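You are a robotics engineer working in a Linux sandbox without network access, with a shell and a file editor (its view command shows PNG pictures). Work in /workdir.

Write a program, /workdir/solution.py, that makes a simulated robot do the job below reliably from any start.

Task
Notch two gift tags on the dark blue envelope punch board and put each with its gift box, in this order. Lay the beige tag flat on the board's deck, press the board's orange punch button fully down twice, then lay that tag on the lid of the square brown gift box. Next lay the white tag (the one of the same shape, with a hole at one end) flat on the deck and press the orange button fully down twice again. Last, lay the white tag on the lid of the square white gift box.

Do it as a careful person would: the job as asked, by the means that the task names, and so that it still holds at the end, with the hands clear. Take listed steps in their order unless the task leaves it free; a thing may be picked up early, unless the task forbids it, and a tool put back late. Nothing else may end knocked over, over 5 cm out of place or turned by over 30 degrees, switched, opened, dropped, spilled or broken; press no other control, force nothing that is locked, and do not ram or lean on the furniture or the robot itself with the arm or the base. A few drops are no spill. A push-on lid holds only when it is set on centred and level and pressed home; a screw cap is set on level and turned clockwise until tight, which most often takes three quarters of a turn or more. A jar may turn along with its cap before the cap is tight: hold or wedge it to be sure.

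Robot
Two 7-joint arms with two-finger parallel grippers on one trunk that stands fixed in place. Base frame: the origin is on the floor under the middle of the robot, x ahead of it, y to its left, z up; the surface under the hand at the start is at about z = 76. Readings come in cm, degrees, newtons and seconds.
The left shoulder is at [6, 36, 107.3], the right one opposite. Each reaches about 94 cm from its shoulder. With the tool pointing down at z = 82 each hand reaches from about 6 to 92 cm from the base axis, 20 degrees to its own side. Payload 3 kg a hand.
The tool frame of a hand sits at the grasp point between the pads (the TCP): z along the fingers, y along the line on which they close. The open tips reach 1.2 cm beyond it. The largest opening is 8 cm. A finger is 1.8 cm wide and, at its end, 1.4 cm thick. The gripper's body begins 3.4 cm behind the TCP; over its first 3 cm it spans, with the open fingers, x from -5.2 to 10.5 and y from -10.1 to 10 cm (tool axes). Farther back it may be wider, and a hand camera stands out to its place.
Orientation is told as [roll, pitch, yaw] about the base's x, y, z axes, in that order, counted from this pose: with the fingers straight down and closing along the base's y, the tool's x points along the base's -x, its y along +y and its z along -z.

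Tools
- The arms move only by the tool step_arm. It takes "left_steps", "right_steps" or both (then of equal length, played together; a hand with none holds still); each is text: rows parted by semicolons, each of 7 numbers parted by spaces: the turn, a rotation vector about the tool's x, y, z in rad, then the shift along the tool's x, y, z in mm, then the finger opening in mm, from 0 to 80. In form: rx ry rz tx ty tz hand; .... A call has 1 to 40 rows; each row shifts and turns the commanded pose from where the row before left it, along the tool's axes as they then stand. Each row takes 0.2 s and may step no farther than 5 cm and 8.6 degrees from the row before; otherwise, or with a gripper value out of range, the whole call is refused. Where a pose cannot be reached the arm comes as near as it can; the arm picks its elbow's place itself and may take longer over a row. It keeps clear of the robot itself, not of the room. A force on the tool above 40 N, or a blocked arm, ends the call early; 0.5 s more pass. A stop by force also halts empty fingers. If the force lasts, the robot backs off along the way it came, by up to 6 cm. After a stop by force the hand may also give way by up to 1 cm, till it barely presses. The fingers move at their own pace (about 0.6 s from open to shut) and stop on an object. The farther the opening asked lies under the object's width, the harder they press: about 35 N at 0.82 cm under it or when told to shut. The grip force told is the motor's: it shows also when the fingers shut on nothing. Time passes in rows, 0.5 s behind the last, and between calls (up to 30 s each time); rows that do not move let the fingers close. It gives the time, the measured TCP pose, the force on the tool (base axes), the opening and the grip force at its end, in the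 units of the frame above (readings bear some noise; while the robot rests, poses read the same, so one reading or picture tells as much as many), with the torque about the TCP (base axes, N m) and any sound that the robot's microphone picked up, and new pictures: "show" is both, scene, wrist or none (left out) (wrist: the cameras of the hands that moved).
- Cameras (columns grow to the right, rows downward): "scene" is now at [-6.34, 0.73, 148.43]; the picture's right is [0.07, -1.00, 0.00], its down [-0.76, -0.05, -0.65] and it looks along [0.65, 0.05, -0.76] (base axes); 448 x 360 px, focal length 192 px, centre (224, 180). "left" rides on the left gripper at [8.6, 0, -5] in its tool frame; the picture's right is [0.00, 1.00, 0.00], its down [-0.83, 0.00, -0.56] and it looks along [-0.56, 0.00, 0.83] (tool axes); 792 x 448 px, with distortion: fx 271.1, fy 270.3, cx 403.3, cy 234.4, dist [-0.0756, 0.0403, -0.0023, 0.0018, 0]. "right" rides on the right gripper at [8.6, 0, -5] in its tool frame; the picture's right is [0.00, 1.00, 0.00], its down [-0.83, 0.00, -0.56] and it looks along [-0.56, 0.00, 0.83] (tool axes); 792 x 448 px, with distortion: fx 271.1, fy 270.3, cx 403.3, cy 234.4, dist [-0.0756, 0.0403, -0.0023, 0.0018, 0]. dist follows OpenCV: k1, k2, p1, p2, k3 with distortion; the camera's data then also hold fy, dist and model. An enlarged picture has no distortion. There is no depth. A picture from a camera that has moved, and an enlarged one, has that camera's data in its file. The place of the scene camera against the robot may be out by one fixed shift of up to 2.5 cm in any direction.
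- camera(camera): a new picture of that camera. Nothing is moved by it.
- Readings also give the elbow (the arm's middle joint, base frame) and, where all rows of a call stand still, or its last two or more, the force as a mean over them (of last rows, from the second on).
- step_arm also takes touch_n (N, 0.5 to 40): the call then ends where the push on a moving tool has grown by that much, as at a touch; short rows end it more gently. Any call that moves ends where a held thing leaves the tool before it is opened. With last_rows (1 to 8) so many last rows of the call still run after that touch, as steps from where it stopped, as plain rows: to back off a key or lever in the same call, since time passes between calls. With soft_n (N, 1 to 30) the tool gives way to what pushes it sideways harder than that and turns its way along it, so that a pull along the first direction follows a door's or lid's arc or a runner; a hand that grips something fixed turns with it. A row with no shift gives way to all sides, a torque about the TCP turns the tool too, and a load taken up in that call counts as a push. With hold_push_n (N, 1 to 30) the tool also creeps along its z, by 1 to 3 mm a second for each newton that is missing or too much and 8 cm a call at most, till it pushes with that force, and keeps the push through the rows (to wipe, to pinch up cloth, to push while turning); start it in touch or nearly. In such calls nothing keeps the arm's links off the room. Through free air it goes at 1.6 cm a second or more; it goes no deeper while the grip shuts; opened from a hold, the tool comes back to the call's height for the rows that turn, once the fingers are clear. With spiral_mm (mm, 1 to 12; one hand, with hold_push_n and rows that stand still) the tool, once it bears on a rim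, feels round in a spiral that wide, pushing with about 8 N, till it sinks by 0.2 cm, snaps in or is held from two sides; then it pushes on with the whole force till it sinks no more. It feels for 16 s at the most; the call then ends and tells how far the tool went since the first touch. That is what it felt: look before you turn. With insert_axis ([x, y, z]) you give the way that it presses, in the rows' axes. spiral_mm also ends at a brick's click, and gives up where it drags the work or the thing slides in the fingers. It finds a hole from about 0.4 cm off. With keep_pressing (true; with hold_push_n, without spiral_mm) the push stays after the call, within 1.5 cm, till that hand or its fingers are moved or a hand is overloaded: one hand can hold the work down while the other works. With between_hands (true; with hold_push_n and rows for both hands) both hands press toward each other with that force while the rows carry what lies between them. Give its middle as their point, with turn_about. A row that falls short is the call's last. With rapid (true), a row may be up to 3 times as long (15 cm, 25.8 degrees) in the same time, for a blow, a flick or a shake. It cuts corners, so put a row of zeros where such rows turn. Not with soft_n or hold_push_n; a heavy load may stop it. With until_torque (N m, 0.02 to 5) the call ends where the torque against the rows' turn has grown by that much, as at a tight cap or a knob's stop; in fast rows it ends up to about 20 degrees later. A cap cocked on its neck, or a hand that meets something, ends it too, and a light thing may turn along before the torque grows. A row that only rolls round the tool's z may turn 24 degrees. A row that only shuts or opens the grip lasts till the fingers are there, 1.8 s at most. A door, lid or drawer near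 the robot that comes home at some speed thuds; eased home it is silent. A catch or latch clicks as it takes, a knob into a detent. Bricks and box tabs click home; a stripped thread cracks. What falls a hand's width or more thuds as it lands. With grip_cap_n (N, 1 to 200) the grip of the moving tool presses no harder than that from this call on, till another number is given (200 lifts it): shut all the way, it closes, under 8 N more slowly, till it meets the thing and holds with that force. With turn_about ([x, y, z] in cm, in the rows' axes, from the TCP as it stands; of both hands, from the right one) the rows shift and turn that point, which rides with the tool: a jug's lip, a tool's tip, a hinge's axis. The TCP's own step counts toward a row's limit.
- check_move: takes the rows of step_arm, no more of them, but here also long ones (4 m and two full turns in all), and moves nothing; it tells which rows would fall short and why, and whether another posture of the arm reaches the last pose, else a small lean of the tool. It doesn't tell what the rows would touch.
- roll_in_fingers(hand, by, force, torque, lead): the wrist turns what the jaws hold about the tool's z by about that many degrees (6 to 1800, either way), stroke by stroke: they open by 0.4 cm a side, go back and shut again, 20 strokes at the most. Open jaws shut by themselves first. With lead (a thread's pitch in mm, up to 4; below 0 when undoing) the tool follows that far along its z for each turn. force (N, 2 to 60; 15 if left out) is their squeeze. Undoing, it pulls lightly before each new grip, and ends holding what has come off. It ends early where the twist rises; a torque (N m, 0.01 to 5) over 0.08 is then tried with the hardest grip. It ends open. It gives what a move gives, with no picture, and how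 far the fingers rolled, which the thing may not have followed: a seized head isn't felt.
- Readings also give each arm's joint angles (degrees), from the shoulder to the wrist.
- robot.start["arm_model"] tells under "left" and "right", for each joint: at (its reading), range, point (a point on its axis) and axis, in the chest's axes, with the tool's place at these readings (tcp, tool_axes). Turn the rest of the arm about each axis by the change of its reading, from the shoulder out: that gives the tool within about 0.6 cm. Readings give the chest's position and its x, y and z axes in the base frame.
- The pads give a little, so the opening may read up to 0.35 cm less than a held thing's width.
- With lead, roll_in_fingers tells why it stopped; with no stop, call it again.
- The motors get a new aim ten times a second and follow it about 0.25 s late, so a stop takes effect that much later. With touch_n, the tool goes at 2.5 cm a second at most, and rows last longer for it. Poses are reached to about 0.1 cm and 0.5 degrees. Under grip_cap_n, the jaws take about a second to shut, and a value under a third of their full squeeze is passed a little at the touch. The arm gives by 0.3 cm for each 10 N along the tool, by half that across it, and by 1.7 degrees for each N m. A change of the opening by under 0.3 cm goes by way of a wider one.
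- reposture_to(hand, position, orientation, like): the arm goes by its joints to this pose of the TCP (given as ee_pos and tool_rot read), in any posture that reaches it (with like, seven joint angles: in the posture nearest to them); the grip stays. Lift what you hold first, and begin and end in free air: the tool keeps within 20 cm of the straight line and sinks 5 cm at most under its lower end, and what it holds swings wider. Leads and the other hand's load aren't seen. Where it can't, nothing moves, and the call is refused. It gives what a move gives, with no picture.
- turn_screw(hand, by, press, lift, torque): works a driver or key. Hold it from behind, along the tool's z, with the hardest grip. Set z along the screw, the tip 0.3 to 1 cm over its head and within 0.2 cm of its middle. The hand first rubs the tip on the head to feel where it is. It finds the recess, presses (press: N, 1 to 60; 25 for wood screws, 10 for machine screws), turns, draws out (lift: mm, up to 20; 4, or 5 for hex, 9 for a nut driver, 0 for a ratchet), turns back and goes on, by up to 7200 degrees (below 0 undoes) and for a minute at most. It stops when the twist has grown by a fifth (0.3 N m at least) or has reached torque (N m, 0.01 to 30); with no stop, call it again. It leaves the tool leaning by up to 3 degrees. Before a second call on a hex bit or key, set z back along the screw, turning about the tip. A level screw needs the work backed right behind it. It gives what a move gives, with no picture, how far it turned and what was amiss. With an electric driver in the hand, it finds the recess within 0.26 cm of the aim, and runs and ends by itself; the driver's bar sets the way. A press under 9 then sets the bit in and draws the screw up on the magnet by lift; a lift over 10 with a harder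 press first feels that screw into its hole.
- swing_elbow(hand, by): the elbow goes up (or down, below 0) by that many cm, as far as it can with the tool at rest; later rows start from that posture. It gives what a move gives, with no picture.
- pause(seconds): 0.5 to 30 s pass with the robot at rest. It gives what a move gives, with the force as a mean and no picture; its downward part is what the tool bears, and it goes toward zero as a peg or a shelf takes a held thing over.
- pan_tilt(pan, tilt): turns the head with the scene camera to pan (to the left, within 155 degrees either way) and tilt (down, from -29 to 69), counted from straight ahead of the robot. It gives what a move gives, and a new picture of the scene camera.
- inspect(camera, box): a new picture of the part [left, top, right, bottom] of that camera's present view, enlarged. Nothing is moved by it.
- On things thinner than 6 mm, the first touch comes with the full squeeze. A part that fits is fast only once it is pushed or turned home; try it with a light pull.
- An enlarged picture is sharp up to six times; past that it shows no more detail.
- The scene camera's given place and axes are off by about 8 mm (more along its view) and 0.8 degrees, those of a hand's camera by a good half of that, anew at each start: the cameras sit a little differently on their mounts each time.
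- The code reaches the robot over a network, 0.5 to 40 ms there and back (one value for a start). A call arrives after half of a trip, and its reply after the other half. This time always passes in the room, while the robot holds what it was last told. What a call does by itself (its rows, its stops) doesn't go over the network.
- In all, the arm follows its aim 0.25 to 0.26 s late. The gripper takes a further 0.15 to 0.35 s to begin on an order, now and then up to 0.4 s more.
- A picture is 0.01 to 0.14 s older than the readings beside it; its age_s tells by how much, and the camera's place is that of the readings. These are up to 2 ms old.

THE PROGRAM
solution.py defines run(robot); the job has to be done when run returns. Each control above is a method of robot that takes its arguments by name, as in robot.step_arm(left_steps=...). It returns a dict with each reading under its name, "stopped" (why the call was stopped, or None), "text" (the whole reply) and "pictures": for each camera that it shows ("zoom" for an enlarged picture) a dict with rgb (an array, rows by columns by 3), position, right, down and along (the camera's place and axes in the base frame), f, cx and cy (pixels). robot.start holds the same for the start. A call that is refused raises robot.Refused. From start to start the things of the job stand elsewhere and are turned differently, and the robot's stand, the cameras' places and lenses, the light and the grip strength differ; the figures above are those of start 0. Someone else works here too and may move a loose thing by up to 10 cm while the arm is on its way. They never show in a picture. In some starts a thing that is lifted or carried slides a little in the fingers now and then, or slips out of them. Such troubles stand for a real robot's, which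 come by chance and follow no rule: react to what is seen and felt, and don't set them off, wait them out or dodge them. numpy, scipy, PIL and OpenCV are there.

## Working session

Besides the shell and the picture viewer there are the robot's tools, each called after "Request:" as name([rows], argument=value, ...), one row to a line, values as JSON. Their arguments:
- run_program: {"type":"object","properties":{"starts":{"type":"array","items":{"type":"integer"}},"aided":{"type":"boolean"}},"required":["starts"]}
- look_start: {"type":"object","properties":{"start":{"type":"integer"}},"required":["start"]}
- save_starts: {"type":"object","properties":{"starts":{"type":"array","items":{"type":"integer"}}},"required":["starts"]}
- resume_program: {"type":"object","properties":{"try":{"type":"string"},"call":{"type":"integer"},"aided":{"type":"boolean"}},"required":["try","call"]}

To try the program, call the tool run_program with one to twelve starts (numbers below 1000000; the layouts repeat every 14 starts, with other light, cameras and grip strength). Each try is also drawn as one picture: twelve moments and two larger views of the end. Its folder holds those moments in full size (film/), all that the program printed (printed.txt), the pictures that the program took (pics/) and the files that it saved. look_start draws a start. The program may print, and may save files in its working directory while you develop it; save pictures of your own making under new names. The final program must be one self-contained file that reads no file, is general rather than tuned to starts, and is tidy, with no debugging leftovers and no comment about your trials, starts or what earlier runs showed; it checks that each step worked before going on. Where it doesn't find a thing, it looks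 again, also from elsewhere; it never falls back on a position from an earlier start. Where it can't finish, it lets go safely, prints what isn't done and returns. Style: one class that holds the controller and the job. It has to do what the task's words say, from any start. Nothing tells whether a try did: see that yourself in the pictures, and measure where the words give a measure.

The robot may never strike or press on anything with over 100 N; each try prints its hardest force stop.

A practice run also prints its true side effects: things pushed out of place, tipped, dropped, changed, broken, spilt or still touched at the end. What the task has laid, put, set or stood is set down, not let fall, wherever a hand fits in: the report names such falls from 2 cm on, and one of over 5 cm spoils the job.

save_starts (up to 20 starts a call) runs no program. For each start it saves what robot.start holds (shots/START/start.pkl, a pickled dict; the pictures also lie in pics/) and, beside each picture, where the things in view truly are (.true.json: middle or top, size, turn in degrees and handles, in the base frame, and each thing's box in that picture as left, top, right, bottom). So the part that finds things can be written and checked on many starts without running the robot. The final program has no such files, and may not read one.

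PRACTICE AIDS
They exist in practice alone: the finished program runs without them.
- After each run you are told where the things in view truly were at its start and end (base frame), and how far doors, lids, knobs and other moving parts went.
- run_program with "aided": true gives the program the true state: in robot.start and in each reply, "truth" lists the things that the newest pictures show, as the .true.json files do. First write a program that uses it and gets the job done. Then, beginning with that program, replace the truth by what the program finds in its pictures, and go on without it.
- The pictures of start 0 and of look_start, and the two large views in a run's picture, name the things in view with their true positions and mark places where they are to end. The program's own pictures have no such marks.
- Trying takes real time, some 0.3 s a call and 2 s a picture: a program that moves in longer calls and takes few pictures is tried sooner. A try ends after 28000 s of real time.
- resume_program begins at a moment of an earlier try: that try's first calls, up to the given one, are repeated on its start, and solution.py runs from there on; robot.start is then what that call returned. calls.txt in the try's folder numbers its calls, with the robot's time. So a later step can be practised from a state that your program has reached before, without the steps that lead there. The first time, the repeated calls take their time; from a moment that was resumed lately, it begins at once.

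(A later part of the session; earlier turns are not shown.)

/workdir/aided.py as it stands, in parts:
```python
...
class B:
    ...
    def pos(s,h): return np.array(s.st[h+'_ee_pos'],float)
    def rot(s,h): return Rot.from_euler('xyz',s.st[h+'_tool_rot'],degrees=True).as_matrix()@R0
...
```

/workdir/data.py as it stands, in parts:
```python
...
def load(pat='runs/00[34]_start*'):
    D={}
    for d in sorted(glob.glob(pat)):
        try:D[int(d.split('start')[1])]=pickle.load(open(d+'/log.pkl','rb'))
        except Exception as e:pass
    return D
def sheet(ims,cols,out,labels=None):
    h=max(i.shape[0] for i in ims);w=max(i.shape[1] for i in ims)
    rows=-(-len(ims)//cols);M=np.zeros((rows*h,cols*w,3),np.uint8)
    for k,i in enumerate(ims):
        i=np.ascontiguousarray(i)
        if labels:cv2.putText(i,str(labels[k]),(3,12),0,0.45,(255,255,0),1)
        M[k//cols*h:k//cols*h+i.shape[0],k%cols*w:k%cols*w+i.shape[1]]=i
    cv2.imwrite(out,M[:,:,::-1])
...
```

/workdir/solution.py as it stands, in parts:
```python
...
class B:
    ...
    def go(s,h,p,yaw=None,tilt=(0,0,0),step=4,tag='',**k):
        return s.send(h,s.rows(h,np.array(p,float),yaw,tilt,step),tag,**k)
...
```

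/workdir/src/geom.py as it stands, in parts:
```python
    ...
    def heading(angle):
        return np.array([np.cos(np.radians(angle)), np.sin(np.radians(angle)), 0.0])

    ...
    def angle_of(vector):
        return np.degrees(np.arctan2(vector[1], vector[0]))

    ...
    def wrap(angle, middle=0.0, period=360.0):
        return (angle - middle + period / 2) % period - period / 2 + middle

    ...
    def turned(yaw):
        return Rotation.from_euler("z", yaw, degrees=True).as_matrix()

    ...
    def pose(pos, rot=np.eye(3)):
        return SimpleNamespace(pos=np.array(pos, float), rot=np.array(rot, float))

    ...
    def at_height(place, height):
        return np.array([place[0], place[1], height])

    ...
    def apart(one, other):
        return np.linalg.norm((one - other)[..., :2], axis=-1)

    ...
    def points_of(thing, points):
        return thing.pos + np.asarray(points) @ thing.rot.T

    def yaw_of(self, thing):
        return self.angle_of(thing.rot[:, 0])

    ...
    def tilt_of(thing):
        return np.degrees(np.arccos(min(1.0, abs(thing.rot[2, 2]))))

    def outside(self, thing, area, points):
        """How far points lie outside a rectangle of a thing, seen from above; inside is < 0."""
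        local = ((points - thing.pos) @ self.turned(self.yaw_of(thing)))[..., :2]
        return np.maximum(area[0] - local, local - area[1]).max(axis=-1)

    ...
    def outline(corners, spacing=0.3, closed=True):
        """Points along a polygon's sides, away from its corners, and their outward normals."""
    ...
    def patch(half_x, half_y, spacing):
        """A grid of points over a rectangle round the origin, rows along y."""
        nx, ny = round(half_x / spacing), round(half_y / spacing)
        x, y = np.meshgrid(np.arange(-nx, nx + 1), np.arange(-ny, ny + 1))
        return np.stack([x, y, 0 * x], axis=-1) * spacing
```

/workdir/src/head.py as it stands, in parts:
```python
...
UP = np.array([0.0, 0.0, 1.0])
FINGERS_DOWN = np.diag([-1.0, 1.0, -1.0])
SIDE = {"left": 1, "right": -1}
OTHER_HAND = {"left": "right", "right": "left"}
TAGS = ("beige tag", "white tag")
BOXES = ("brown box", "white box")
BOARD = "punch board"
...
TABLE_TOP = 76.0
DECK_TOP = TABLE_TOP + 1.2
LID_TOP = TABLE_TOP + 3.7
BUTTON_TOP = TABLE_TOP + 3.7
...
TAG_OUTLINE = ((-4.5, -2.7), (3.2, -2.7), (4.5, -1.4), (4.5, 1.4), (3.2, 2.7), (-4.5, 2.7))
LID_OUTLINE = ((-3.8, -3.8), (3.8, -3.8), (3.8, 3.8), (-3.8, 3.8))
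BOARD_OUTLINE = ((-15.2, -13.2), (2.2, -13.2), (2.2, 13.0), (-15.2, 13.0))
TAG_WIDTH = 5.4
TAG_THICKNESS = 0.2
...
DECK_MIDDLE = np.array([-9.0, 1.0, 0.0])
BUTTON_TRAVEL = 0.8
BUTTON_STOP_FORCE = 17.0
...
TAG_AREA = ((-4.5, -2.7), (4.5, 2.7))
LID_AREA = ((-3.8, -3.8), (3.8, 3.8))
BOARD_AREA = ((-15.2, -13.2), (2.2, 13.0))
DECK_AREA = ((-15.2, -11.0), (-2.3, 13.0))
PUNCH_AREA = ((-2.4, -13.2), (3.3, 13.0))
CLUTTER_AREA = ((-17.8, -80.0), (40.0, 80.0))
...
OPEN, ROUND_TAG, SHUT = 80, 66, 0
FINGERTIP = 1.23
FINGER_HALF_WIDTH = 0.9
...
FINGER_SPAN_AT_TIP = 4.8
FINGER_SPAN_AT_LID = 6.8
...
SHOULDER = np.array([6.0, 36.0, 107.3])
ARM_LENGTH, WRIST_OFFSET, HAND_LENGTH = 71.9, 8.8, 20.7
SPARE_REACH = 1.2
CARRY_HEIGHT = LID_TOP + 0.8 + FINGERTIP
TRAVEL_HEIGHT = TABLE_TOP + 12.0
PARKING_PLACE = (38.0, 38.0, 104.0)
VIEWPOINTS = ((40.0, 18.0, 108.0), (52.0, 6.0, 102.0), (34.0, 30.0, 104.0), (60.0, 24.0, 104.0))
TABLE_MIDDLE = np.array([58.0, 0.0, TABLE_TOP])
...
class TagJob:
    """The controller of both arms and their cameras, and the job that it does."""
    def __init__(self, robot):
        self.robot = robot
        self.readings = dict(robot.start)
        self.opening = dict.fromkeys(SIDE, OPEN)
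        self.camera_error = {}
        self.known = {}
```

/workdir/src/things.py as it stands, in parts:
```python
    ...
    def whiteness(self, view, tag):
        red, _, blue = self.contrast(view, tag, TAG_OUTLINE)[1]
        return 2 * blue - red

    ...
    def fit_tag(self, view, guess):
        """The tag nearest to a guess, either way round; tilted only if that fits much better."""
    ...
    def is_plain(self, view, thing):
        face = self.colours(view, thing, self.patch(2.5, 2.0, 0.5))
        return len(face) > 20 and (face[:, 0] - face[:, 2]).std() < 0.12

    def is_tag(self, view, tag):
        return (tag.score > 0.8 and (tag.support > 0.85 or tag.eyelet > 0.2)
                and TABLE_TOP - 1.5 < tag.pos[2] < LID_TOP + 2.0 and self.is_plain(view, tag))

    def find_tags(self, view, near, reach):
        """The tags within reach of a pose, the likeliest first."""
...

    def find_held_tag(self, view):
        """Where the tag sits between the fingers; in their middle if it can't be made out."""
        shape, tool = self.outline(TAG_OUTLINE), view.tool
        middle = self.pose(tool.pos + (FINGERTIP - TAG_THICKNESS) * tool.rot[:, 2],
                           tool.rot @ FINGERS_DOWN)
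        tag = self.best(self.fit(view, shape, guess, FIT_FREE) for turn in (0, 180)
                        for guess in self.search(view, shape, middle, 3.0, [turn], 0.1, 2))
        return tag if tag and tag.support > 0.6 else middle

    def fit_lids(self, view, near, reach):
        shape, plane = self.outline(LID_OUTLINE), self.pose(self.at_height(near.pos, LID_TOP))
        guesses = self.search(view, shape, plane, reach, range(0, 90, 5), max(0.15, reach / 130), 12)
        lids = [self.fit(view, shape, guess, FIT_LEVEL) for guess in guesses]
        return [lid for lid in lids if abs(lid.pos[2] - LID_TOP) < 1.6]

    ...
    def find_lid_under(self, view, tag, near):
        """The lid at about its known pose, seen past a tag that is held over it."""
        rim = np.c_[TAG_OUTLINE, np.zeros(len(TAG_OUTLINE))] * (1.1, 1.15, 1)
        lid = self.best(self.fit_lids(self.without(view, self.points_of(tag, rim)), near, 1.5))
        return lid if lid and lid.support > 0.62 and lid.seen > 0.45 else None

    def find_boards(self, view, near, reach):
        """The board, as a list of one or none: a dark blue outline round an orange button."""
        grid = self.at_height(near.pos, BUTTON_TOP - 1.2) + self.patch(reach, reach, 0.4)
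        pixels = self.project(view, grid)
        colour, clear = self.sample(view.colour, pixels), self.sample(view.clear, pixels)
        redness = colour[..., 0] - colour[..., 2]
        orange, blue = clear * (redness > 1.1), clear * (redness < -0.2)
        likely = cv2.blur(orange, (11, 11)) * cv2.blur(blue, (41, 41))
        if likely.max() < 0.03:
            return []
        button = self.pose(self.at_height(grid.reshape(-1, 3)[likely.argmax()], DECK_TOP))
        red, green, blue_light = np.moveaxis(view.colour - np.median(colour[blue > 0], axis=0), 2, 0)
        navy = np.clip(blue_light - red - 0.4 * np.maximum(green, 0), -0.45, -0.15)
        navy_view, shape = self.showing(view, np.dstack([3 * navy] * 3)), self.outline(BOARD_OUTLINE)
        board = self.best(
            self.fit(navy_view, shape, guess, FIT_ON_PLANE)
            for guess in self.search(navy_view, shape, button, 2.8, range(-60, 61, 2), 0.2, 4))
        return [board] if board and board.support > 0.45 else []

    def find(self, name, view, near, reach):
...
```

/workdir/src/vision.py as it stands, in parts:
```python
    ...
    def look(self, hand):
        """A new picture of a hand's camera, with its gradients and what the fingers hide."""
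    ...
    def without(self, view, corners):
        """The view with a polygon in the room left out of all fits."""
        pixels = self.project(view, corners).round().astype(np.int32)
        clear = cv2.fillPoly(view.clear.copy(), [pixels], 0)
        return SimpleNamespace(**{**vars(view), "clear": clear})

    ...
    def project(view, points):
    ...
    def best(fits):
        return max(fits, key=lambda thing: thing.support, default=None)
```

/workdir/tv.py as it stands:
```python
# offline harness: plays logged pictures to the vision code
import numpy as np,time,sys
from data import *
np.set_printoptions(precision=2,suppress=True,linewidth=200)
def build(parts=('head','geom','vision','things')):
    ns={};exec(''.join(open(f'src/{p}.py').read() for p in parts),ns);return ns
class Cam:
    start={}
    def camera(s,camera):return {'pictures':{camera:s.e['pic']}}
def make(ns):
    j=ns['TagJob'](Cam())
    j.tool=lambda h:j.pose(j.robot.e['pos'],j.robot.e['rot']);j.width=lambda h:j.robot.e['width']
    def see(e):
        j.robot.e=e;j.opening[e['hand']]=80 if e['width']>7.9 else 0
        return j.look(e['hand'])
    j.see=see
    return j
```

```bash
cd /workdir && cat > t10.py <<'EOF'
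from tv import *
ns=build();globals().update({k:v for k,v in ns.items() if k.isupper()});D=load()
ims=[]
for s in (3,7):
    j=make(ns);j.see(D[s][1]);T=D[s][1]['T'];c=np.array(T['white gift box lid']['top'])
    for e in D[s]:
        if e['name']!='lid3' or j.apart(c,e['pos'])>5 or e['width']<4:continue
        v=j.see(e);tag=j.find_held_tag(v)
        rim = np.c_[TAG_OUTLINE, np.zeros(6)] * (1.1, 1.15, 1);w=j.without(v,j.points_of(tag,rim))
        print(s,tag.pos-e['pos'],getattr(tag,'support',0),[(l.pos-c,round(l.support,2),round(l.seen,2)) for l in j.fit_lids(w,j.pose(c),1.5)])
        ims.append((e['pic']['rgb']*(0.6+0.4*w.clear[...,None])).astype(np.uint8)[::-1,::-1])
for s in sorted(D):
    j=make(ns);j.see(D[s][0]);j.see(D[s][1]);b=np.array(D[s][1]['T']['orange punch button']['centre'])
    e=[e for e in D[s] if e['name']=='board'][0];v=j.see(e);f=j.find_boards(v,j.pose(b),14)[0];print(s,round(f.support,2),end='; ')
    if f.support<0.6 and len(ims)<4:
        im=e['pic']['rgb'].copy()
        for u in j.project(v,j.points_of(f,j.outline(BOARD_OUTLINE,1)[0])):cv2.circle(im,tuple(int(x) for x in u.round()),1,(0,255,0),-1)
        ims.append(im[::-1,::-1])
sheet(ims,2,'v/a.png')
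EOF
python3 t10.py
```

```text
3 [ 0.   -0.   -1.03] 0 [(array([-0.31, -0.  , -0.17]), np.float64(0.81), np.float64(0.45)), (array([-0.39,  1.46,  0.2 ]), np.float64(0.4), np.float64(0.59)), (array([ 1.58, -0.07, -0.16]), np.float64(0.31), np.float64(0.32))]
7 [-2.55  0.68 -1.03] 0.6050049766939909 [(array([-1.19,  0.18,  0.12]), np.float64(0.53), np.float64(0.51)), (array([-1.19,  1.57,  0.27]), np.float64(0.39), np.float64(0.54))]
1 0.83; 2 0.7; 3 0.75; 4 0.69; 5 0.62; 6 0.83; 7 0.66; 8 0.74; 9 0.82; 10 0.8; 11 0.78; 12 0.46; 13 0.82; 
```

View /workdir/v/a.png

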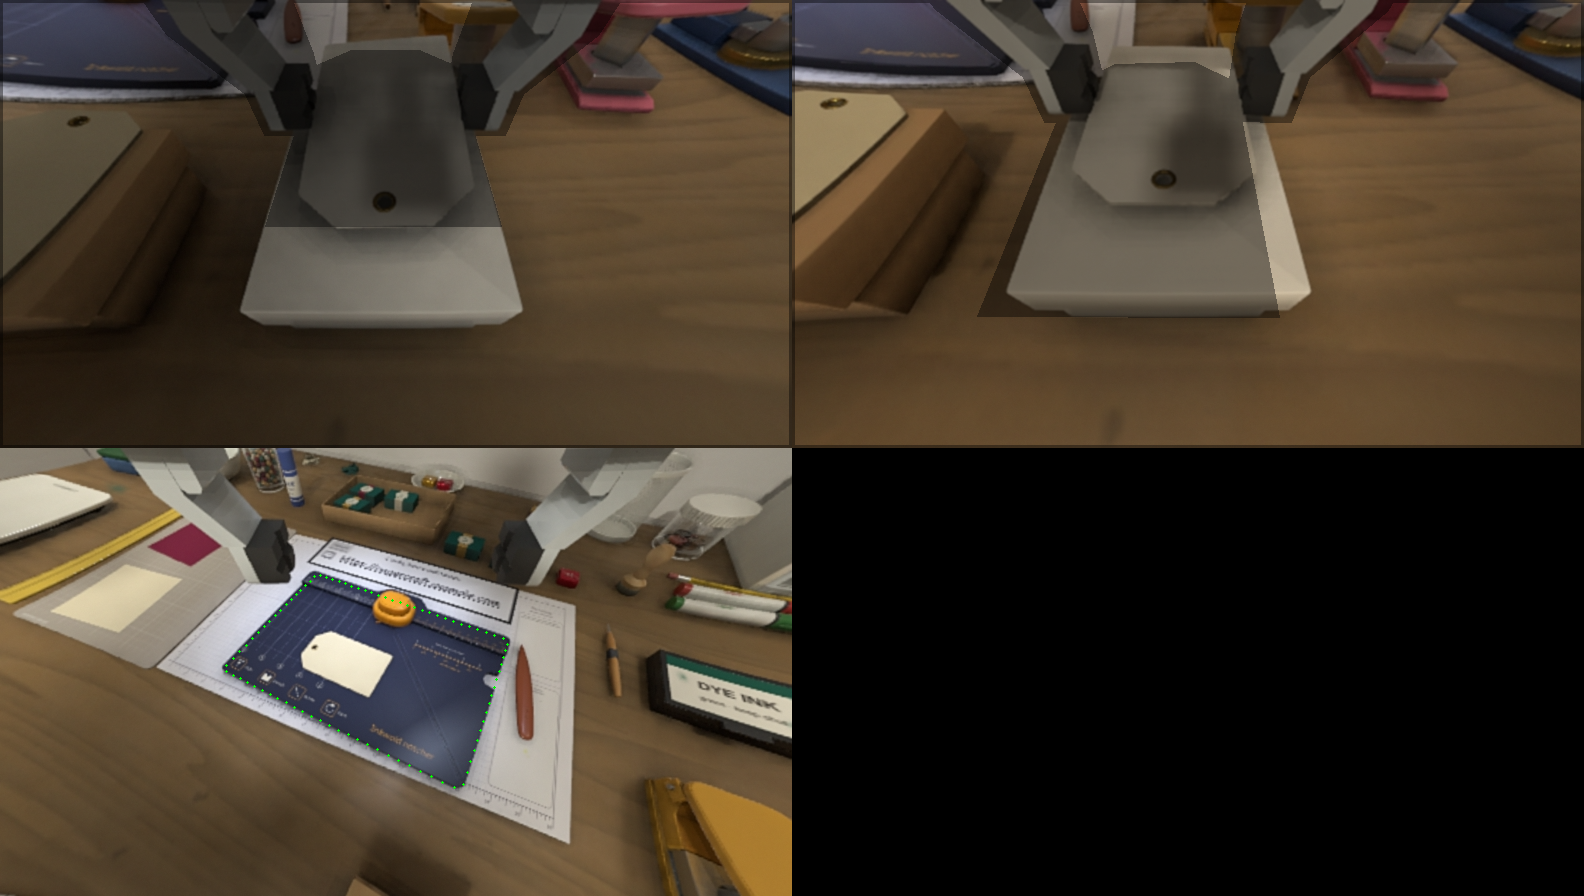

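```bash
cd /workdir && python3 - <<'EOF'
s=open('src/things.py').read()
a=s.index('    def find_held_tag(');b=s.index('    def fit_lids(')
s=s[:a]+s[b:]
s=s.replace('''        rim = np.c_[TAG_OUTLINE, np.zeros(len(TAG_OUTLINE))] * (1.1, 1.15, 1)
        lid = self.best(self.fit_lids(self.without(view, self.points_of(tag, rim)), near, 1.5))
        return lid if lid and lid.support > 0.62 and lid.seen > 0.45 else None
''','''        rim = self.points_of(tag, [(-5.1, -3, 0), (5.1, -3, 0), (5.1, 3, 0), (-5.1, 3, 0)])
        lid = self.best(self.fit_lids(self.without(view, rim), near, 1.5))
        return lid if lid and lid.support > 0.62 and lid.seen > 0.3 else None
''')
s=s.replace('''        return (tag.score > 0.8 and (tag.support > 0.85 or tag.eyelet > 0.2)
                and TABLE_TOP - 1.5 < tag.pos[2] < LID_TOP + 2.0 and self.is_plain(view, tag))
''','''        by_edges = tag.support > 0.88 and tag.seen > 0.95 and tag.eyelet > -0.15
        by_eyelet = tag.score > 0.8 and tag.eyelet > 0.25
        return ((by_edges or by_eyelet) and TABLE_TOP - 1.5 < tag.pos[2] < LID_TOP + 2.0
                and self.is_plain(view, tag))
''')
s=s.replace('board.support > 0.45','board.support > 0.35')
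open('src/things.py','w').write(s)
s=open('src/head.py').read()
s=s.replace('BOARD_OUTLINE = ((-15.2, -13.2), (2.2, -13.2), (2.2, 13.0), (-15.2, 13.0))','BOARD_OUTLINE = ((-15.1, -13.1), (2.1, -13.1), (2.1, 12.9), (-15.1, 12.9))')
open('src/head.py','w').write(s)
EOF
cat > src/arms.py <<'EOF'
    # ---------------------------------------------------------------------- arms

    def tool(self, hand):
        turn = Rotation.from_euler("xyz", self.readings[f"{hand}_tool_rot"], degrees=True)
        return self.pose(self.readings[f"{hand}_ee_pos"], turn.as_matrix() @ FINGERS_DOWN)

    def width(self, hand):
        return self.readings[f"{hand}_width"]

    def holds_tag(self, hand):
        return self.opening[hand] == SHUT and abs(self.width(hand) - TAG_WIDTH) < 0.5

    @staticmethod
    def mirrored(hand, place):
        return np.multiply(place, (1, SIDE[hand], 1))

    def bearing(self, hand, place):
        return self.angle_of(place - self.mirrored(hand, SHOULDER))

    def spare_reach(self, hand, place, fingers=-UP):
        """How much farther the arm could stretch with the tool there, pointing that way."""
        wrist = place - HAND_LENGTH * fingers - self.mirrored(hand, SHOULDER)
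        along = wrist @ fingers
        across = np.linalg.norm(np.cross(wrist, fingers), axis=-1)
        return ARM_LENGTH - np.hypot(across - WRIST_OFFSET, along)

    def hand_for(self, *places):
        """The nearest hand among those that reach the places, the first place above all."""
        def effort(hand):
            spare = [self.spare_reach(hand, self.at_height(place, DECK_TOP + FINGERTIP))
                     for place in places]
            return [reach < 0.4 * SPARE_REACH for reach in spare], -sum(spare)
        return min(SIDE, key=effort)

    def easy_yaw(self, hand, place, yaw):
        """Of the two ways round to hold the fingers across a line, the one the wrist prefers."""
        return self.wrap(yaw, self.bearing(hand, place) - 20 * SIDE[hand], 180)

    def orientation(self, yaw, lean):
        return Rotation.from_rotvec(lean).as_matrix() @ self.turned(yaw) @ FINGERS_DOWN

    def attitude(self, hand):
        """The tool's yaw, counted within the wrist's range, and its lean as a rotation vector."""
        tool = self.tool(hand)
        axis = np.cross(-UP, tool.rot[:, 2])
        lean = axis * np.radians(self.tilt_of(tool)) / max(np.linalg.norm(axis), 1e-9)
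        upright = Rotation.from_rotvec(-lean).as_matrix() @ tool.rot @ FINGERS_DOWN
        middle = self.bearing(hand, tool.pos) - 45 * SIDE[hand]
        return self.wrap(self.angle_of(upright[:, 0]), middle), lean

    def play(self, hand, rows, **options):
        """Play rows of turn and shift with the present opening; False if they were stopped."""
        for first in range(0, len(rows), 40):
            text = ";".join(" ".join(f"{value:.5f}" for value in (*row, self.opening[hand]))
                            for row in rows[first:first + 40])
            reply = self.robot.step_arm(**{f"{hand}_steps": text}, **options)
            self.readings.update(reply)
            if reply["stopped"]:
                return False
        return True

    def shift_rows(self, hand, shift, stride):
        count = max(1, int(np.ceil(np.linalg.norm(shift) / stride)))
        return [[0, 0, 0, *(self.tool(hand).rot.T @ shift * 10 / count)]] * count

    def shift(self, hand, shift, stride, rest=0, **options):
        return self.play(hand, self.shift_rows(hand, shift, stride) + [[0] * 6] * rest, **options)

    def move(self, hand, places, yaw, lean=np.zeros(3), stride=4.0):
        """Go along straight lines through the places, turning evenly to that yaw and lean."""
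        path = np.vstack([self.tool(hand).pos, places])
        covered = np.r_[0, np.cumsum(np.linalg.norm(np.diff(path, axis=0), axis=1) + 1e-6)]
        first_yaw, first_lean = self.attitude(hand)
        turn = np.hypot(yaw - first_yaw, np.degrees(np.linalg.norm(lean - first_lean)))
        shares = np.linspace(0, 1, int(np.ceil(max(covered[-1] / stride, turn / 7.5))) + 1)
        poses = [self.pose([np.interp(share * covered[-1], covered, axis) for axis in path.T],
                           self.orientation(first_yaw + share * (yaw - first_yaw),
                                            first_lean + share * (lean - first_lean)))
                 for share in shares]
        return self.play(hand, [[*Rotation.from_matrix(a.rot.T @ b.rot).as_rotvec(),
                                 *(a.rot.T @ (b.pos - a.pos) * 10)]
                                for a, b in zip(poses, poses[1:])])

    def grip(self, hand, opening):
        self.opening[hand] = opening
        self.play(hand, [[0] * 6])

    def feel_down(self, hand, place, force=3):
        """Lower the tool toward a place where it should touch; True if it touches just there."""
        for _ in range(2):
            start = self.tool(hand).pos
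            rows = self.shift_rows(hand, place + 0.8 * UP - start, 0.2) * (start[2] > place[2] + 0.8)
            depth = min(start[2] - place[2], 0.8) + 0.8
            rows += self.shift_rows(hand, -depth * UP, 0.09)
            if self.play(hand, rows, touch_n=force):
                return False
            if self.tool(hand).pos[2] < place[2] + 0.6:
                return True
        return False

    def rise(self, hand, height):
        gain = height - self.tool(hand).pos[2]
        if gain > 0.2:
            self.play(hand, self.shift_rows(hand, min(gain, 1.5) * UP, 0.5)
                      + self.shift_rows(hand, max(gain - 1.5, 0) * UP, 3.0))

    def park(self, hand):
        place = self.mirrored(hand, PARKING_PLACE)
        if np.linalg.norm(self.tool(hand).pos - place) > 3.0:
            self.rise(hand, TRAVEL_HEIGHT)
            self.opening[hand] = OPEN
            self.move(hand, place, 0.0)

    def travel(self, hand, place, yaw, lean=np.zeros(3), opening=OPEN):
        """Bring an empty hand to a place above the things, with the other hand out of its way."""
        self.park(OTHER_HAND[hand])
        self.rise(hand, TRAVEL_HEIGHT)
        self.opening[hand] = opening
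        self.move(hand, place, yaw, lean)

    def poise_fingertip(self, hand, point, yaw):
        """Hold the shut fingers over a point, leaning only as far as the reach requires.

        Returns the tool's place at which the fingertip would touch that point.
        """
        bearing = self.bearing(hand, point)
        axis = np.cross(-UP, self.heading(bearing))
        for angle in range(0, 46):
            lean = np.radians(angle) * axis
            fingers = Rotation.from_rotvec(lean).apply(-UP)
            if self.spare_reach(hand, point + 0.5 * UP, fingers) > SPARE_REACH:
                break
        if angle > 0:
            yaw = bearing - 180 * SIDE[hand] * (angle > 10)
        edge = FINGER_HALF_WIDTH * min(1.0, angle / 4) * np.cross(fingers, axis)
        place = point - FINGERTIP * fingers - edge
        self.travel(hand, place + 14 * UP - 0.3 * angle * self.heading(bearing), yaw, lean, SHUT)
        above = self.at_height(place, max(CARRY_HEIGHT, place[2] + 2.0))
        self.move(hand, [above + 4 * UP, above], yaw, lean)
        return place

EOF
cat > src/job.py <<'EOF'
    # ------------------------------------------------------------ finding things

    def overviews(self):
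        """Views of the whole table, each from another place."""
        for place in VIEWPOINTS:
            for hand in ("right", "left"):
                self.travel(hand, self.mirrored(hand, place), 0.0)
                yield self.look(hand)

    def guesses(self, name):
        if name in self.known:
            yield self.known[name]
        for view in self.overviews():
            yield from self.find(name, view, self.pose(TABLE_MIDDLE), 42.0)[:2]

    def look_at(self, name, thing, hand):
        """A view of a thing from close by; for a tag, with the fingers lined up to take it."""
        bearing = self.bearing(hand, thing.pos)
        if name == BOARD:
            place, yaw = thing.pos - 14 * self.heading(bearing) + 18.5 * UP, bearing
        elif name in BOXES:
            place, yaw = thing.pos + 14 * UP, self.wrap(self.yaw_of(thing), 0, 90)
        else:
            place, yaw = thing.pos + 14 * UP, self.easy_yaw(hand, thing.pos, self.yaw_of(thing))
        place += min(0.0, self.spare_reach(hand, place) - SPARE_REACH) * self.heading(bearing)
        self.travel(hand, place, yaw)
        return self.look(hand)

    def locate(self, name, *next_places):
        """Measure a thing from close by: where it was last, else wherever overviews suggest."""
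        for thing in self.guesses(name):
            for _ in range(3):
                view = self.look_at(name, thing, self.hand_for(thing.pos, *next_places))
                found = self.find(name, view, thing, 14.0)
                if not found:
                    break
                settled, thing = self.apart(found[0].pos, thing.pos) < 3.0, found[0]
                if settled:
                    self.known[name] = thing
                    return
        raise RuntimeError(f"the {name} was not found")

    def take_stock(self):
        """Find all things of the job, and tell the tags apart by their colour."""
        table = self.pose(TABLE_MIDDLE)
        for view in self.overviews():
            tags = sorted(self.find_tags(view, table, 42.0), key=lambda tag: -tag.score)[:2]
            tags.sort(key=lambda tag: self.whiteness(view, tag))
            if len(tags) == 2 and self.whiteness(view, tags[1]) > self.whiteness(view, tags[0]) + 0.1:
                break
        else:
            raise RuntimeError("a beige and a white tag were not found")
        self.known.update(zip(TAGS, tags))
        for name in (*BOXES, BOARD):
            self.known.update(zip([name], self.find(name, view, table, 42.0)))
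            self.locate(name)

    # ------------------------------------------------------------------ planning

    def deck_spot(self):
        """The point of the deck nearest to its middle that both hands reach from above."""
        offsets = self.patch(3.0, 7.0, 0.1).reshape(-1, 3)
        spots = self.points_of(self.known[BOARD], DECK_MIDDLE + offsets)
        spare = np.min([self.spare_reach(hand, spots + FINGERTIP * UP) for hand in SIDE], axis=0)
        cost = np.abs(offsets) @ (3, 1, 0) + 50 * np.maximum(SPARE_REACH - spare, 0)
        return spots[cost.argmin()]

    def spot_on(self, target):
        if target == BOARD:
            return self.deck_spot()
        return self.at_height(self.known[target].pos, LID_TOP)

    def lies_on(self, name, target):
        tag, thing = self.known[name], self.known[target]
        top = DECK_TOP if target == BOARD else LID_TOP
        if self.tilt_of(tag) > 6 or abs(tag.pos[2] - TAG_THICKNESS - top) > 0.7:
            return False
        if target == BOARD:
            rim = self.points_of(tag, self.outline(TAG_OUTLINE)[0])
            return self.outside(thing, DECK_AREA, rim).max() < 0.3
        return self.apart(tag.pos, thing.pos) < 1.5

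    def clearance(self, name, points, wide_points):
        """The gap between points at a tag's level and all that stands higher than that.

        Against things as tall as the boxes, the wide points are taken instead.
        """
        level, board = self.known[name].pos[2], self.known[BOARD]
        other = self.known[TAGS[1 - TAGS.index(name)]]
        obstacles = [(board, BOARD_AREA, DECK_TOP, points),
                     (board, PUNCH_AREA, BUTTON_TOP, points),
                     (other, TAG_AREA, other.pos[2] + 1.0, points)]
        obstacles += [(self.known[box], LID_AREA, LID_TOP, wide_points) for box in BOXES]
        gaps = [np.where(top > level + 0.35, self.outside(thing, area, part).min(axis=-1), 99.0)
                for thing, area, top, part in obstacles]
        return np.min(gaps, axis=0)

    def finger_clearance(self, name, places):
        """The room that the opened fingers have beside a tag if they come down at these places."""
        flat = self.turned(self.yaw_of(self.known[name]))
        corners = self.patch(1, 1, 0.25).reshape(-1, 3)
        return self.clearance(name, *(
            places[..., None, :] + corners * (FINGER_HALF_WIDTH, span, 0) @ flat.T
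            for span in (FINGER_SPAN_AT_TIP, FINGER_SPAN_AT_LID)))

    def grasp_place(self, name, hand):
        """Where to take a tag, as near to its middle as there is room; None if there is none."""
        tag = self.known[name]
        for along in (0.0, -0.8, 0.8, -1.6, 1.6):
            place = self.points_of(tag, (along, 0, 0)) + (FINGERTIP - TAG_THICKNESS) * UP
            if (self.tilt_of(tag) < 4 and self.finger_clearance(name, place) > 0.15
                    and self.spare_reach(hand, place) > 0.3 * SPARE_REACH):
                return place
        return None

    def way_to_open_ground(self, name):
        """The shortest slide that leaves a tag flat and free, pushing nothing on its way."""
        tag, board = self.known[name], self.known[BOARD]
        rim = self.points_of(tag, self.outline(TAG_OUTLINE, 0.8)[0])
        if self.outside(board, BOARD_AREA, rim).max() < 1.0 and self.tilt_of(tag) < 4:
            return (self.deck_spot() - tag.pos) * (1, 1, 0)
        ways = self.patch(16, 16, 1.0).reshape(-1, 3)
        ways = ways[np.linalg.norm(ways, axis=1) > 2.5]
        passing = [rim + share * ways[:, None] for share in np.linspace(0.1, 1, 10)]
        gaps = np.array([self.clearance(name, points, points) for points in passing])
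        pushes = np.maximum(min(self.clearance(name, rim, rim), 0.8) - gaps, 0).max(axis=0)
        room = np.min([gaps[-1], self.finger_clearance(name, tag.pos + ways),
                       self.outside(board, CLUTTER_AREA, passing[-1]).min(axis=-1)], axis=0)
        cost = np.linalg.norm(ways, axis=1) + 30 * pushes + 5 * np.maximum(2.0 - room, 0)
        return ways[cost.argmin()]

    def route(self, start, end, target):
        """The places to carry a tag through, round any box but the one that it is meant for."""
        places, line = [], (end - start) * (1, 1, 0)
        for box in (self.known[name].pos for name in BOXES if name != target):
            share = (box - start) @ line / max(line @ line, 1e-6)
            aside = (start + share * line - box) * (1, 1, 0)
            if 0.1 < share < 0.9 and 3.0 < np.linalg.norm(aside) < 10.5:
                places = [box + 10.5 * aside / np.linalg.norm(aside)]
        return [self.at_height(place, CARRY_HEIGHT) for place in (*places, end)]

    # ------------------------------------------------------------- handling tags

    def slide_free(self, name):
        """Draw a tag that can't be taken as it lies to open ground, with a fingertip on it."""
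        tag, way = self.known[name], self.way_to_open_ground(name)
        low_side = np.clip(-20 * tag.rot[2], (-2.8, -1.0, 0), (2.8, 1.0, 0))
        point = self.points_of(tag, low_side)
        box = min((self.known[box].pos for box in BOXES), key=lambda at: self.apart(at, point))
        hand = self.hand_for(point, point + way)
        yaw = self.easy_yaw(hand, point, self.angle_of(box - point))
        if self.feel_down(hand, self.poise_fingertip(hand, point, yaw), force=2):
            self.shift(hand, way, 0.3, hold_push_n=3)
            self.known[name] = self.pose(self.at_height(tag.pos + way, TABLE_TOP), tag.rot)
        self.rise(hand, TRAVEL_HEIGHT)

    def pick_up(self, name, hand):
        """Take a tag by its long edges. Returns "held", "moved" or "awkward"."""
        tag, place = self.known[name], self.grasp_place(name, hand)
        if place is None:
            return "awkward"
        yaw = self.easy_yaw(hand, place, self.yaw_of(tag))
        self.travel(hand, place + 12 * UP, yaw, opening=ROUND_TAG)
        self.move(hand, self.at_height(place, max(CARRY_HEIGHT, place[2] + 3.0)), yaw)
        view = self.look(hand)
        seen = self.fit_tag(view, tag)
        if not self.is_tag(view, seen) or self.apart(seen.pos, tag.pos) > 0.8:
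            return "moved"
        place += seen.pos - tag.pos
        self.known[name] = seen
        self.move(hand, self.at_height(place, self.tool(hand).pos[2]),
                  self.wrap(self.yaw_of(seen), yaw, 180))
        if not self.feel_down(hand, place):
            return "awkward"
        self.grip(hand, SHUT)
        if self.holds_tag(hand):
            return "held"
        self.release(hand)
        return "awkward"

    def release(self, hand):
        self.grip(hand, ROUND_TAG)
        self.rise(hand, TRAVEL_HEIGHT)

    def carry(self, name, hand, target):
        """Carry the held tag just above the boxes and set it down; True if it got there."""
        start, tag = self.tool(hand), self.known[name]
        home = self.pose(self.at_height(tag.pos, start.pos[2] - FINGERTIP), tag.rot)
        grasp = self.pose(start.rot.T @ (tag.pos - start.pos), start.rot.T @ tag.rot)
        on_lid = target in BOXES and self.spare_reach(hand, self.spot_on(target)) > SPARE_REACH
        if on_lid:
            arrived = self.set_on_lid(name, hand, grasp, target)
            if arrived or not self.holds_tag(hand):
                return arrived
        yaw = self.wrap(self.yaw_of(self.known[BOARD]) + 90, -75 * SIDE[hand], 180)
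        arrived = self.set_down(name, hand, grasp, self.deck_spot(), yaw, BOARD)
        if self.holds_tag(hand):
            yaw = self.easy_yaw(hand, home.pos, self.yaw_of(home))
            self.set_down(name, hand, grasp, home.pos, yaw, None)
            self.let_go(hand)
        if on_lid or not arrived and self.known[name].pos[2] < TABLE_TOP:
            self.locate(target)
        return arrived and target == BOARD

EOF
echo
```

```text
(no output)
```

```bash
cd /workdir && python3 - <<'EOF'
s=open('src/job.py').read()
s=s[:s.index('    # ------------------------------------------------------------- handling tags')]
s=s.replace('''    def lies_on(self, name, target):
        tag, thing = self.known[name], self.known[target]
        top = DECK_TOP if target == BOARD else LID_TOP
        if self.tilt_of(tag) > 6 or abs(tag.pos[2] - TAG_THICKNESS - top) > 0.7:
            return False
        if target == BOARD:
            rim = self.points_of(tag, self.outline(TAG_OUTLINE)[0])
            return self.outside(thing, DECK_AREA, rim).max() < 0.3
        return self.apart(tag.pos, thing.pos) < 1.5
''','''    def yaw_on(self, target, hand):
        """The yaw that lays a tag along the deck, or square on a lid."""
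        if target == BOARD:
            return self.easy_yaw(hand, self.known[BOARD].pos, self.yaw_of(self.known[BOARD]) + 90)
        return self.wrap(self.yaw_of(self.known[target]), 0, 90)

    @staticmethod
    def on_a_lid(tag):
        return tag.pos[2] > LID_TOP - 0.7

    def lies_on(self, name, target):
        tag, thing = self.known[name], self.known[target]
        if target in BOXES:
            return self.on_a_lid(tag) and self.apart(tag.pos, thing.pos) < 1.5
        rim = self.points_of(tag, self.outline(TAG_OUTLINE)[0])
        return (self.tilt_of(tag) < 4 and abs(tag.pos[2] - TAG_THICKNESS - DECK_TOP) < 0.7
                and self.outside(thing, DECK_AREA, rim).max() < 0.3)
''')
s=s.replace('''        tag = self.known[name]
        for along in (0.0, -0.8, 0.8, -1.6, 1.6):
            place = self.points_of(tag, (along, 0, 0)) + (FINGERTIP - TAG_THICKNESS) * UP
            if (self.tilt_of(tag) < 4 and self.finger_clearance(name, place) > 0.15
                    and self.spare_reach(hand, place) > 0.3 * SPARE_REACH):
                return place
''','''        tag = self.known[name]
        flat = self.tilt_of(tag) < 4 and self.spare_reach(hand, tag.pos) > 0.3 * SPARE_REACH
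        for along in (0.0, -0.8, 0.8, -1.6, 1.6):
            place = self.points_of(tag, (along, 0, 0)) + (FINGERTIP - TAG_THICKNESS) * UP
            if self.on_a_lid(tag) or flat and self.finger_clearance(name, place) > 0.15:
                return place
''')
s+='''    # ------------------------------------------------------------- handling tags

    def slide_free(self, name):
        """Draw a tag that can't be taken as it lies to open ground, with a fingertip on it."""
        tag, way = self.known[name], self.way_to_open_ground(name)
        point = self.points_of(tag, np.clip(-20 * tag.rot[2], (-2.8, -1.0, 0), (2.8, 1.0, 0)))
        box = min((self.known[box].pos for box in BOXES), key=lambda at: self.apart(at, point))
        hand = self.hand_for(point, point + way)
        yaw = self.easy_yaw(hand, point, self.angle_of(box - point))
        if self.feel_down(hand, self.poise_fingertip(hand, point, yaw), force=2):
            self.shift(hand, way, 0.3, hold_push_n=3)
            self.known[name] = self.pose(self.at_height(tag.pos + way, TABLE_TOP))
        self.rise(hand, TRAVEL_HEIGHT)

    def pick_up(self, name, hand, place):
        """Take a tag by its long edges, after a last look at it; True if the fingers hold it."""
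        tag = self.known[name]
        yaw = self.easy_yaw(hand, place, self.yaw_of(tag))
        self.travel(hand, place + 12 * UP, yaw, opening=ROUND_TAG)
        self.move(hand, self.at_height(place, max(CARRY_HEIGHT, place[2] + 3.0)), yaw)
        view = self.look(hand)
        seen = self.fit_tag(view, tag)
        if not self.is_tag(view, seen) or self.apart(seen.pos, tag.pos) > 0.8:
            return False
        place = place + seen.pos - tag.pos
        self.move(hand, self.at_height(place, self.tool(hand).pos[2]),
                  self.wrap(self.yaw_of(seen), yaw, 180))
        if not self.feel_down(hand, place):
            return False
        self.grip(hand, SHUT)
        if not self.holds_tag(hand):
            self.release(hand)
            return False
        tool = self.tool(hand)
        self.grasp_offset = (seen.pos - tool.pos) @ tool.rot[:, 0]
        return True

    def held_tag(self, hand):
        tool = self.tool(hand)
        return self.pose(self.points_of(tool, (self.grasp_offset, 0, FINGERTIP - TAG_THICKNESS)),
                         tool.rot @ FINGERS_DOWN)

    def release(self, hand):
        self.grip(hand, ROUND_TAG)
        self.rise(hand, TRAVEL_HEIGHT)

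    def carry(self, name, hand, spot, yaw, target):
        """Carry the held tag just above the boxes till it is over a spot; False if it slips out."""
        start = self.tool(hand).pos
        self.rise(hand, CARRY_HEIGHT)
        if self.holds_tag(hand):
            end = spot + self.grasp_offset * self.heading(yaw)
            self.move(hand, self.route(start, end, target), yaw, stride=2.0)
        self.known[name] = self.held_tag(hand)
        if self.holds_tag(hand):
            return True
        back = (start - self.tool(hand).pos) * (1, 1, 0)
        fallen = self.known[name].pos + back * min(1.0, 4.0 / max(np.linalg.norm(back), 1e-6))
        self.known[name].pos = self.at_height(fallen, DECK_TOP)
        return False

    def set_down(self, name, hand, spot, yaw, target):
        """Carry the held tag to a spot, lower it till the fingers touch there, and let it go."""
        if not self.carry(name, hand, spot, yaw, target):
            return False
        place = spot + self.grasp_offset * self.heading(yaw) + FINGERTIP * UP
        touched = self.feel_down(hand, place)
        self.known[name] = self.held_tag(hand)
        if not (touched and self.holds_tag(hand)):
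            return False
        self.release(hand)
        return True

    def sight_lid(self, name, hand, box):
        """Bring the held tag over a box and check that its lid is still there."""
        yaw = self.yaw_on(box, hand)
        if not self.carry(name, hand, self.spot_on(box) + 3 * self.heading(yaw), yaw, box):
            return False
        lid = self.find_lid_under(self.look(hand), self.known[name], self.known[box])
        return lid is not None and self.apart(lid.pos, self.known[box].pos) < 1.0

    def deliver(self, name, hand, target):
        """Set the held tag down on its target; True if it got there.

        A hand that can't reach the target leaves the tag on the deck for the other hand. If the
        target isn't where it was, the tag is put back and the target is looked for anew.
        """
        home = self.at_height(self.held_tag(hand).pos, self.tool(hand).pos[2] - FINGERTIP)
        home_yaw = self.attitude(hand)[0]
        stop = target if self.spare_reach(hand, self.spot_on(target)) > 0 else BOARD
        if (stop == BOARD or self.sight_lid(name, hand, stop)) and self.set_down(
                name, hand, self.spot_on(stop), self.yaw_on(stop, hand), stop):
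            return stop == target
        if self.holds_tag(hand):
            self.set_down(name, hand, home, home_yaw, None)
            self.let_go(hand)
            self.locate(stop)
        return False

    def let_go(self, hand):
        """Lower a tag that is still held onto whatever is under it, and open the fingers."""
        if self.holds_tag(hand):
            self.feel_down(hand, self.at_height(self.tool(hand).pos, TABLE_TOP + FINGERTIP))
            self.release(hand)

    def lay(self, name, target):
        """Set a tag down on the deck or on a lid, trying until it is seen to lie there."""
        delivered, missed_at = False, None
        for _ in range(16):
            self.locate(name, self.spot_on(target))
            if delivered and self.lies_on(name, target):
                return
            tag = self.known[name]
            hand = self.hand_for(tag.pos, self.spot_on(target))
            place = self.grasp_place(name, hand)
            stuck = missed_at is not None and self.apart(missed_at, tag.pos) < 2.5
            delivered, missed_at = False, None
            if place is None or stuck and not self.on_a_lid(tag):
                self.slide_free(name)
            elif self.pick_up(name, hand, place):
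                delivered = self.deliver(name, hand, target)
            else:
                missed_at = tag.pos
        raise RuntimeError(f"the {name} could not be laid on the {target}")

    # ------------------------------------------------------------------- the job

    def press_once(self, hand, place):
        """Press the button to its stop and let it up again; True if it went all its way."""
        if not self.feel_down(hand, place, force=2):
            return False
        top = self.tool(hand).pos
        down = -UP - 0.15 * self.heading(self.bearing(hand, place))
        pushed, bottomed = 0.0, False
        for step in (1.2,) + (0.25,) * 8:
            self.shift(hand, step * down, 0.3, rest=2)
            pushed += step
            bottomed = self.readings[f"{hand}_force"][2] > BUTTON_STOP_FORCE
            if bottomed:
                break
        travel = top[2] - self.tool(hand).pos[2]
        self.shift(hand, 1.2 * UP - pushed * down, 0.6, rest=1)
        return bottomed and travel > 0.75 * BUTTON_TRAVEL

    def press_twice(self):
        presses = 0
        for _ in range(3):
            top = self.at_height(self.known[BOARD].pos, BUTTON_TOP)
            hand = self.hand_for(top)
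            place = self.poise_fingertip(hand, top, self.bearing(hand, top))
            while presses < 2 and self.press_once(hand, place):
                presses += 1
            if presses == 2:
                return
            self.locate(BOARD)
        raise RuntimeError("the punch button did not go fully down twice")

    def notch(self, name, box):
        """Press twice with the tag on the deck, as seen before and after."""
        for _ in range(3):
            self.lay(name, BOARD)
            self.locate(BOARD)
            if self.lies_on(name, BOARD):
                self.press_twice()
                self.locate(name, self.spot_on(box))
                if self.lies_on(name, BOARD):
                    return
        raise RuntimeError(f"the {name} did not stay on the deck")

    def check_still_on(self, name, box):
        self.locate(name, self.spot_on(box))
        if not self.lies_on(name, box):
            self.lay(name, box)

    def do(self):
        steps = []
        for name, box in zip(TAGS, BOXES):
            steps += [(f"notch the {name}", self.notch, name, box),
                      (f"lay the {name} on the {box}", self.lay, name, box)]
        steps.append((f"check the {TAGS[0]} once more", self.check_still_on, TAGS[0], BOXES[0]))
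        try:
            self.take_stock()
            while steps:
                _, action, name, box = steps[0]
                action(name, box)
                steps.pop(0)
            print("Both tags are notched and lie on their boxes.")
        except (RuntimeError, self.robot.Refused) as reason:
            print(f"Stopped: {reason}. Not done: {'; '.join(step[0] for step in steps)}.")
        for hand in SIDE:
            self.let_go(hand)
        for hand in SIDE:
            self.park(hand)


def run(robot):
    TagJob(robot).do()
'''
open('src/job.py','w').write(s)
s=open('src/head.py').read()
s=s.replace("        self.known = {}\n","        self.known = {}\n        self.grasp_offset = 0.0\n")
open('src/head.py','w').write(s)
EOF
cat > src/debug.py <<'EOF'


# ---- test wrapper (never part of the final program)
import pickle, sys, traceback
np.set_printoptions(precision=2, suppress=True, linewidth=200)
DROPS = {}
class Traced(TagJob):
    def __init__(s, robot):
        super().__init__(robot); s.log = []; s.out = open('trace.txt', 'w'); s.depth = 0; s.truth = {}; s.notes = []
        cam = robot.camera
    def say(s, *a):
        print('%6.1f' % s.readings['t'], '  ' * s.depth, *a, file=s.out); s.out.flush()
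    def show(s, v):
        if isinstance(v, SimpleNamespace) and hasattr(v, 'pos'):
            return f'<{v.pos} y{s.yaw_of(v):.0f} t{s.tilt_of(v):.0f} ' + ' '.join(f'{k[:3]}{getattr(v, k):.2f}' for k in ('support', 'seen', 'eyelet') if hasattr(v, k)) + '>'
        if isinstance(v, SimpleNamespace): return 'view'
        if isinstance(v, (list, tuple)): return '[' + ', '.join(s.show(x) for x in v[:4]) + ']'
        if isinstance(v, float): return '%.2f' % v
        return str(v)
    def play(s, hand, rows, **k):
        ok = super().play(hand, rows, **k); r = s.readings
        extra = [l[:90] for l in r['text'].split('\n') if not l.startswith(('left_', 'right_', 't:', 'chest', 'head', 'left joints', 'right joints', 'stopped', 'stops so'))]
        s.say('.', hand[0], len(rows), r[hand + '_ee_pos'], r[hand + '_tool_rot'], 'F', r[hand + '_force'], 'w', r[hand + '_width'], k or '', (r['stopped'] or '').split(':')[-1][:50] if not ok else '', extra or '')
        if not ok and 'as much as was asked' not in r['stopped']: s.notes.append('%.0f %s' % (r['t'], r['stopped'].split('):')[-1][:32]))
        if any('reach' in l or 'meet' in l for l in extra): s.notes.append('%.0f %s' % (r['t'], extra[0][:50]))
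        return ok
    def look(s, hand):
        real = s.robot; got = {}
        class Cam:
            def camera(_, camera): got.update(real.camera(camera=camera)); return got
        s.robot = Cam()
        try: view = super().look(hand)
        finally: s.robot = real
        truth = got.get('truth', [])
        s.log.append(dict(name='look', t=s.readings['t'], hand=hand, pic=got['pictures'][hand], truth=truth, pos=view.tool.pos, rot=view.tool.rot, width=s.width(hand), known=pickle.loads(pickle.dumps(s.known)), cal=dict(s.camera_error)))
        s.say('LOOK', len(s.log) - 1, [(t['centre'], t['yaw'], t['tilt']) for t in truth if t['name'] == 'chipboard tag'])
        return view
def wrap_method(name, note=False):
    def method(s, *a, **k):
        s.say(name, *[s.show(x) for x in a]); s.depth += 1
        if note: s.notes.append('%.0f %s' % (s.readings['t'], name))
        try: r = getattr(super(Traced, s), name)(*a, **k)
        finally: s.depth -= 1
        if r is not None: s.say('=>', name, s.show(r))
        if r is False and name in ('pick_up', 'sight_lid', 'press_once', 'set_down', 'lies_on') or name == 'find' and not r: s.notes.append('%.0f no-%s' % (s.readings['t'], name))
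        return r
    setattr(Traced, name, method)
for n in 'find locate lay pick_up deliver set_down sight_lid find_lid_under press_once lies_on grasp_place way_to_open_ground'.split(): wrap_method(n)
wrap_method('slide_free', True)
Tester = Traced
EOF
cat > src/debug_run.py <<'EOF'
def run(robot):
    job = Tester(robot)
    try: job.do()
    except Exception: traceback.print_exc(file=sys.stdout)
    print('t', job.readings['t'], 'looks', len(job.log), job.notes)
    pickle.dump(job.log, open('log.pkl', 'wb'))
EOF
cat > mk.sh <<'EOF'
#!/bin/bash
# mk.sh [extra parts...] : builds solution.py
cd /workdir/src; cat head.py geom.py vision.py things.py arms.py job.py > ../clean.py
cp ../clean.py ../solution.py
for p in "$@"; do cat $p.py >> ../solution.py; done
python3 -m py_compile ../solution.py && wc -l ../clean.py
EOF
chmod +x mk.sh; ./mk.sh debug debug_run; df -h /workdir | tail -1
```

```text
927 ../clean.py
/dev/vda        252G  2.2G   79G   3% /
```

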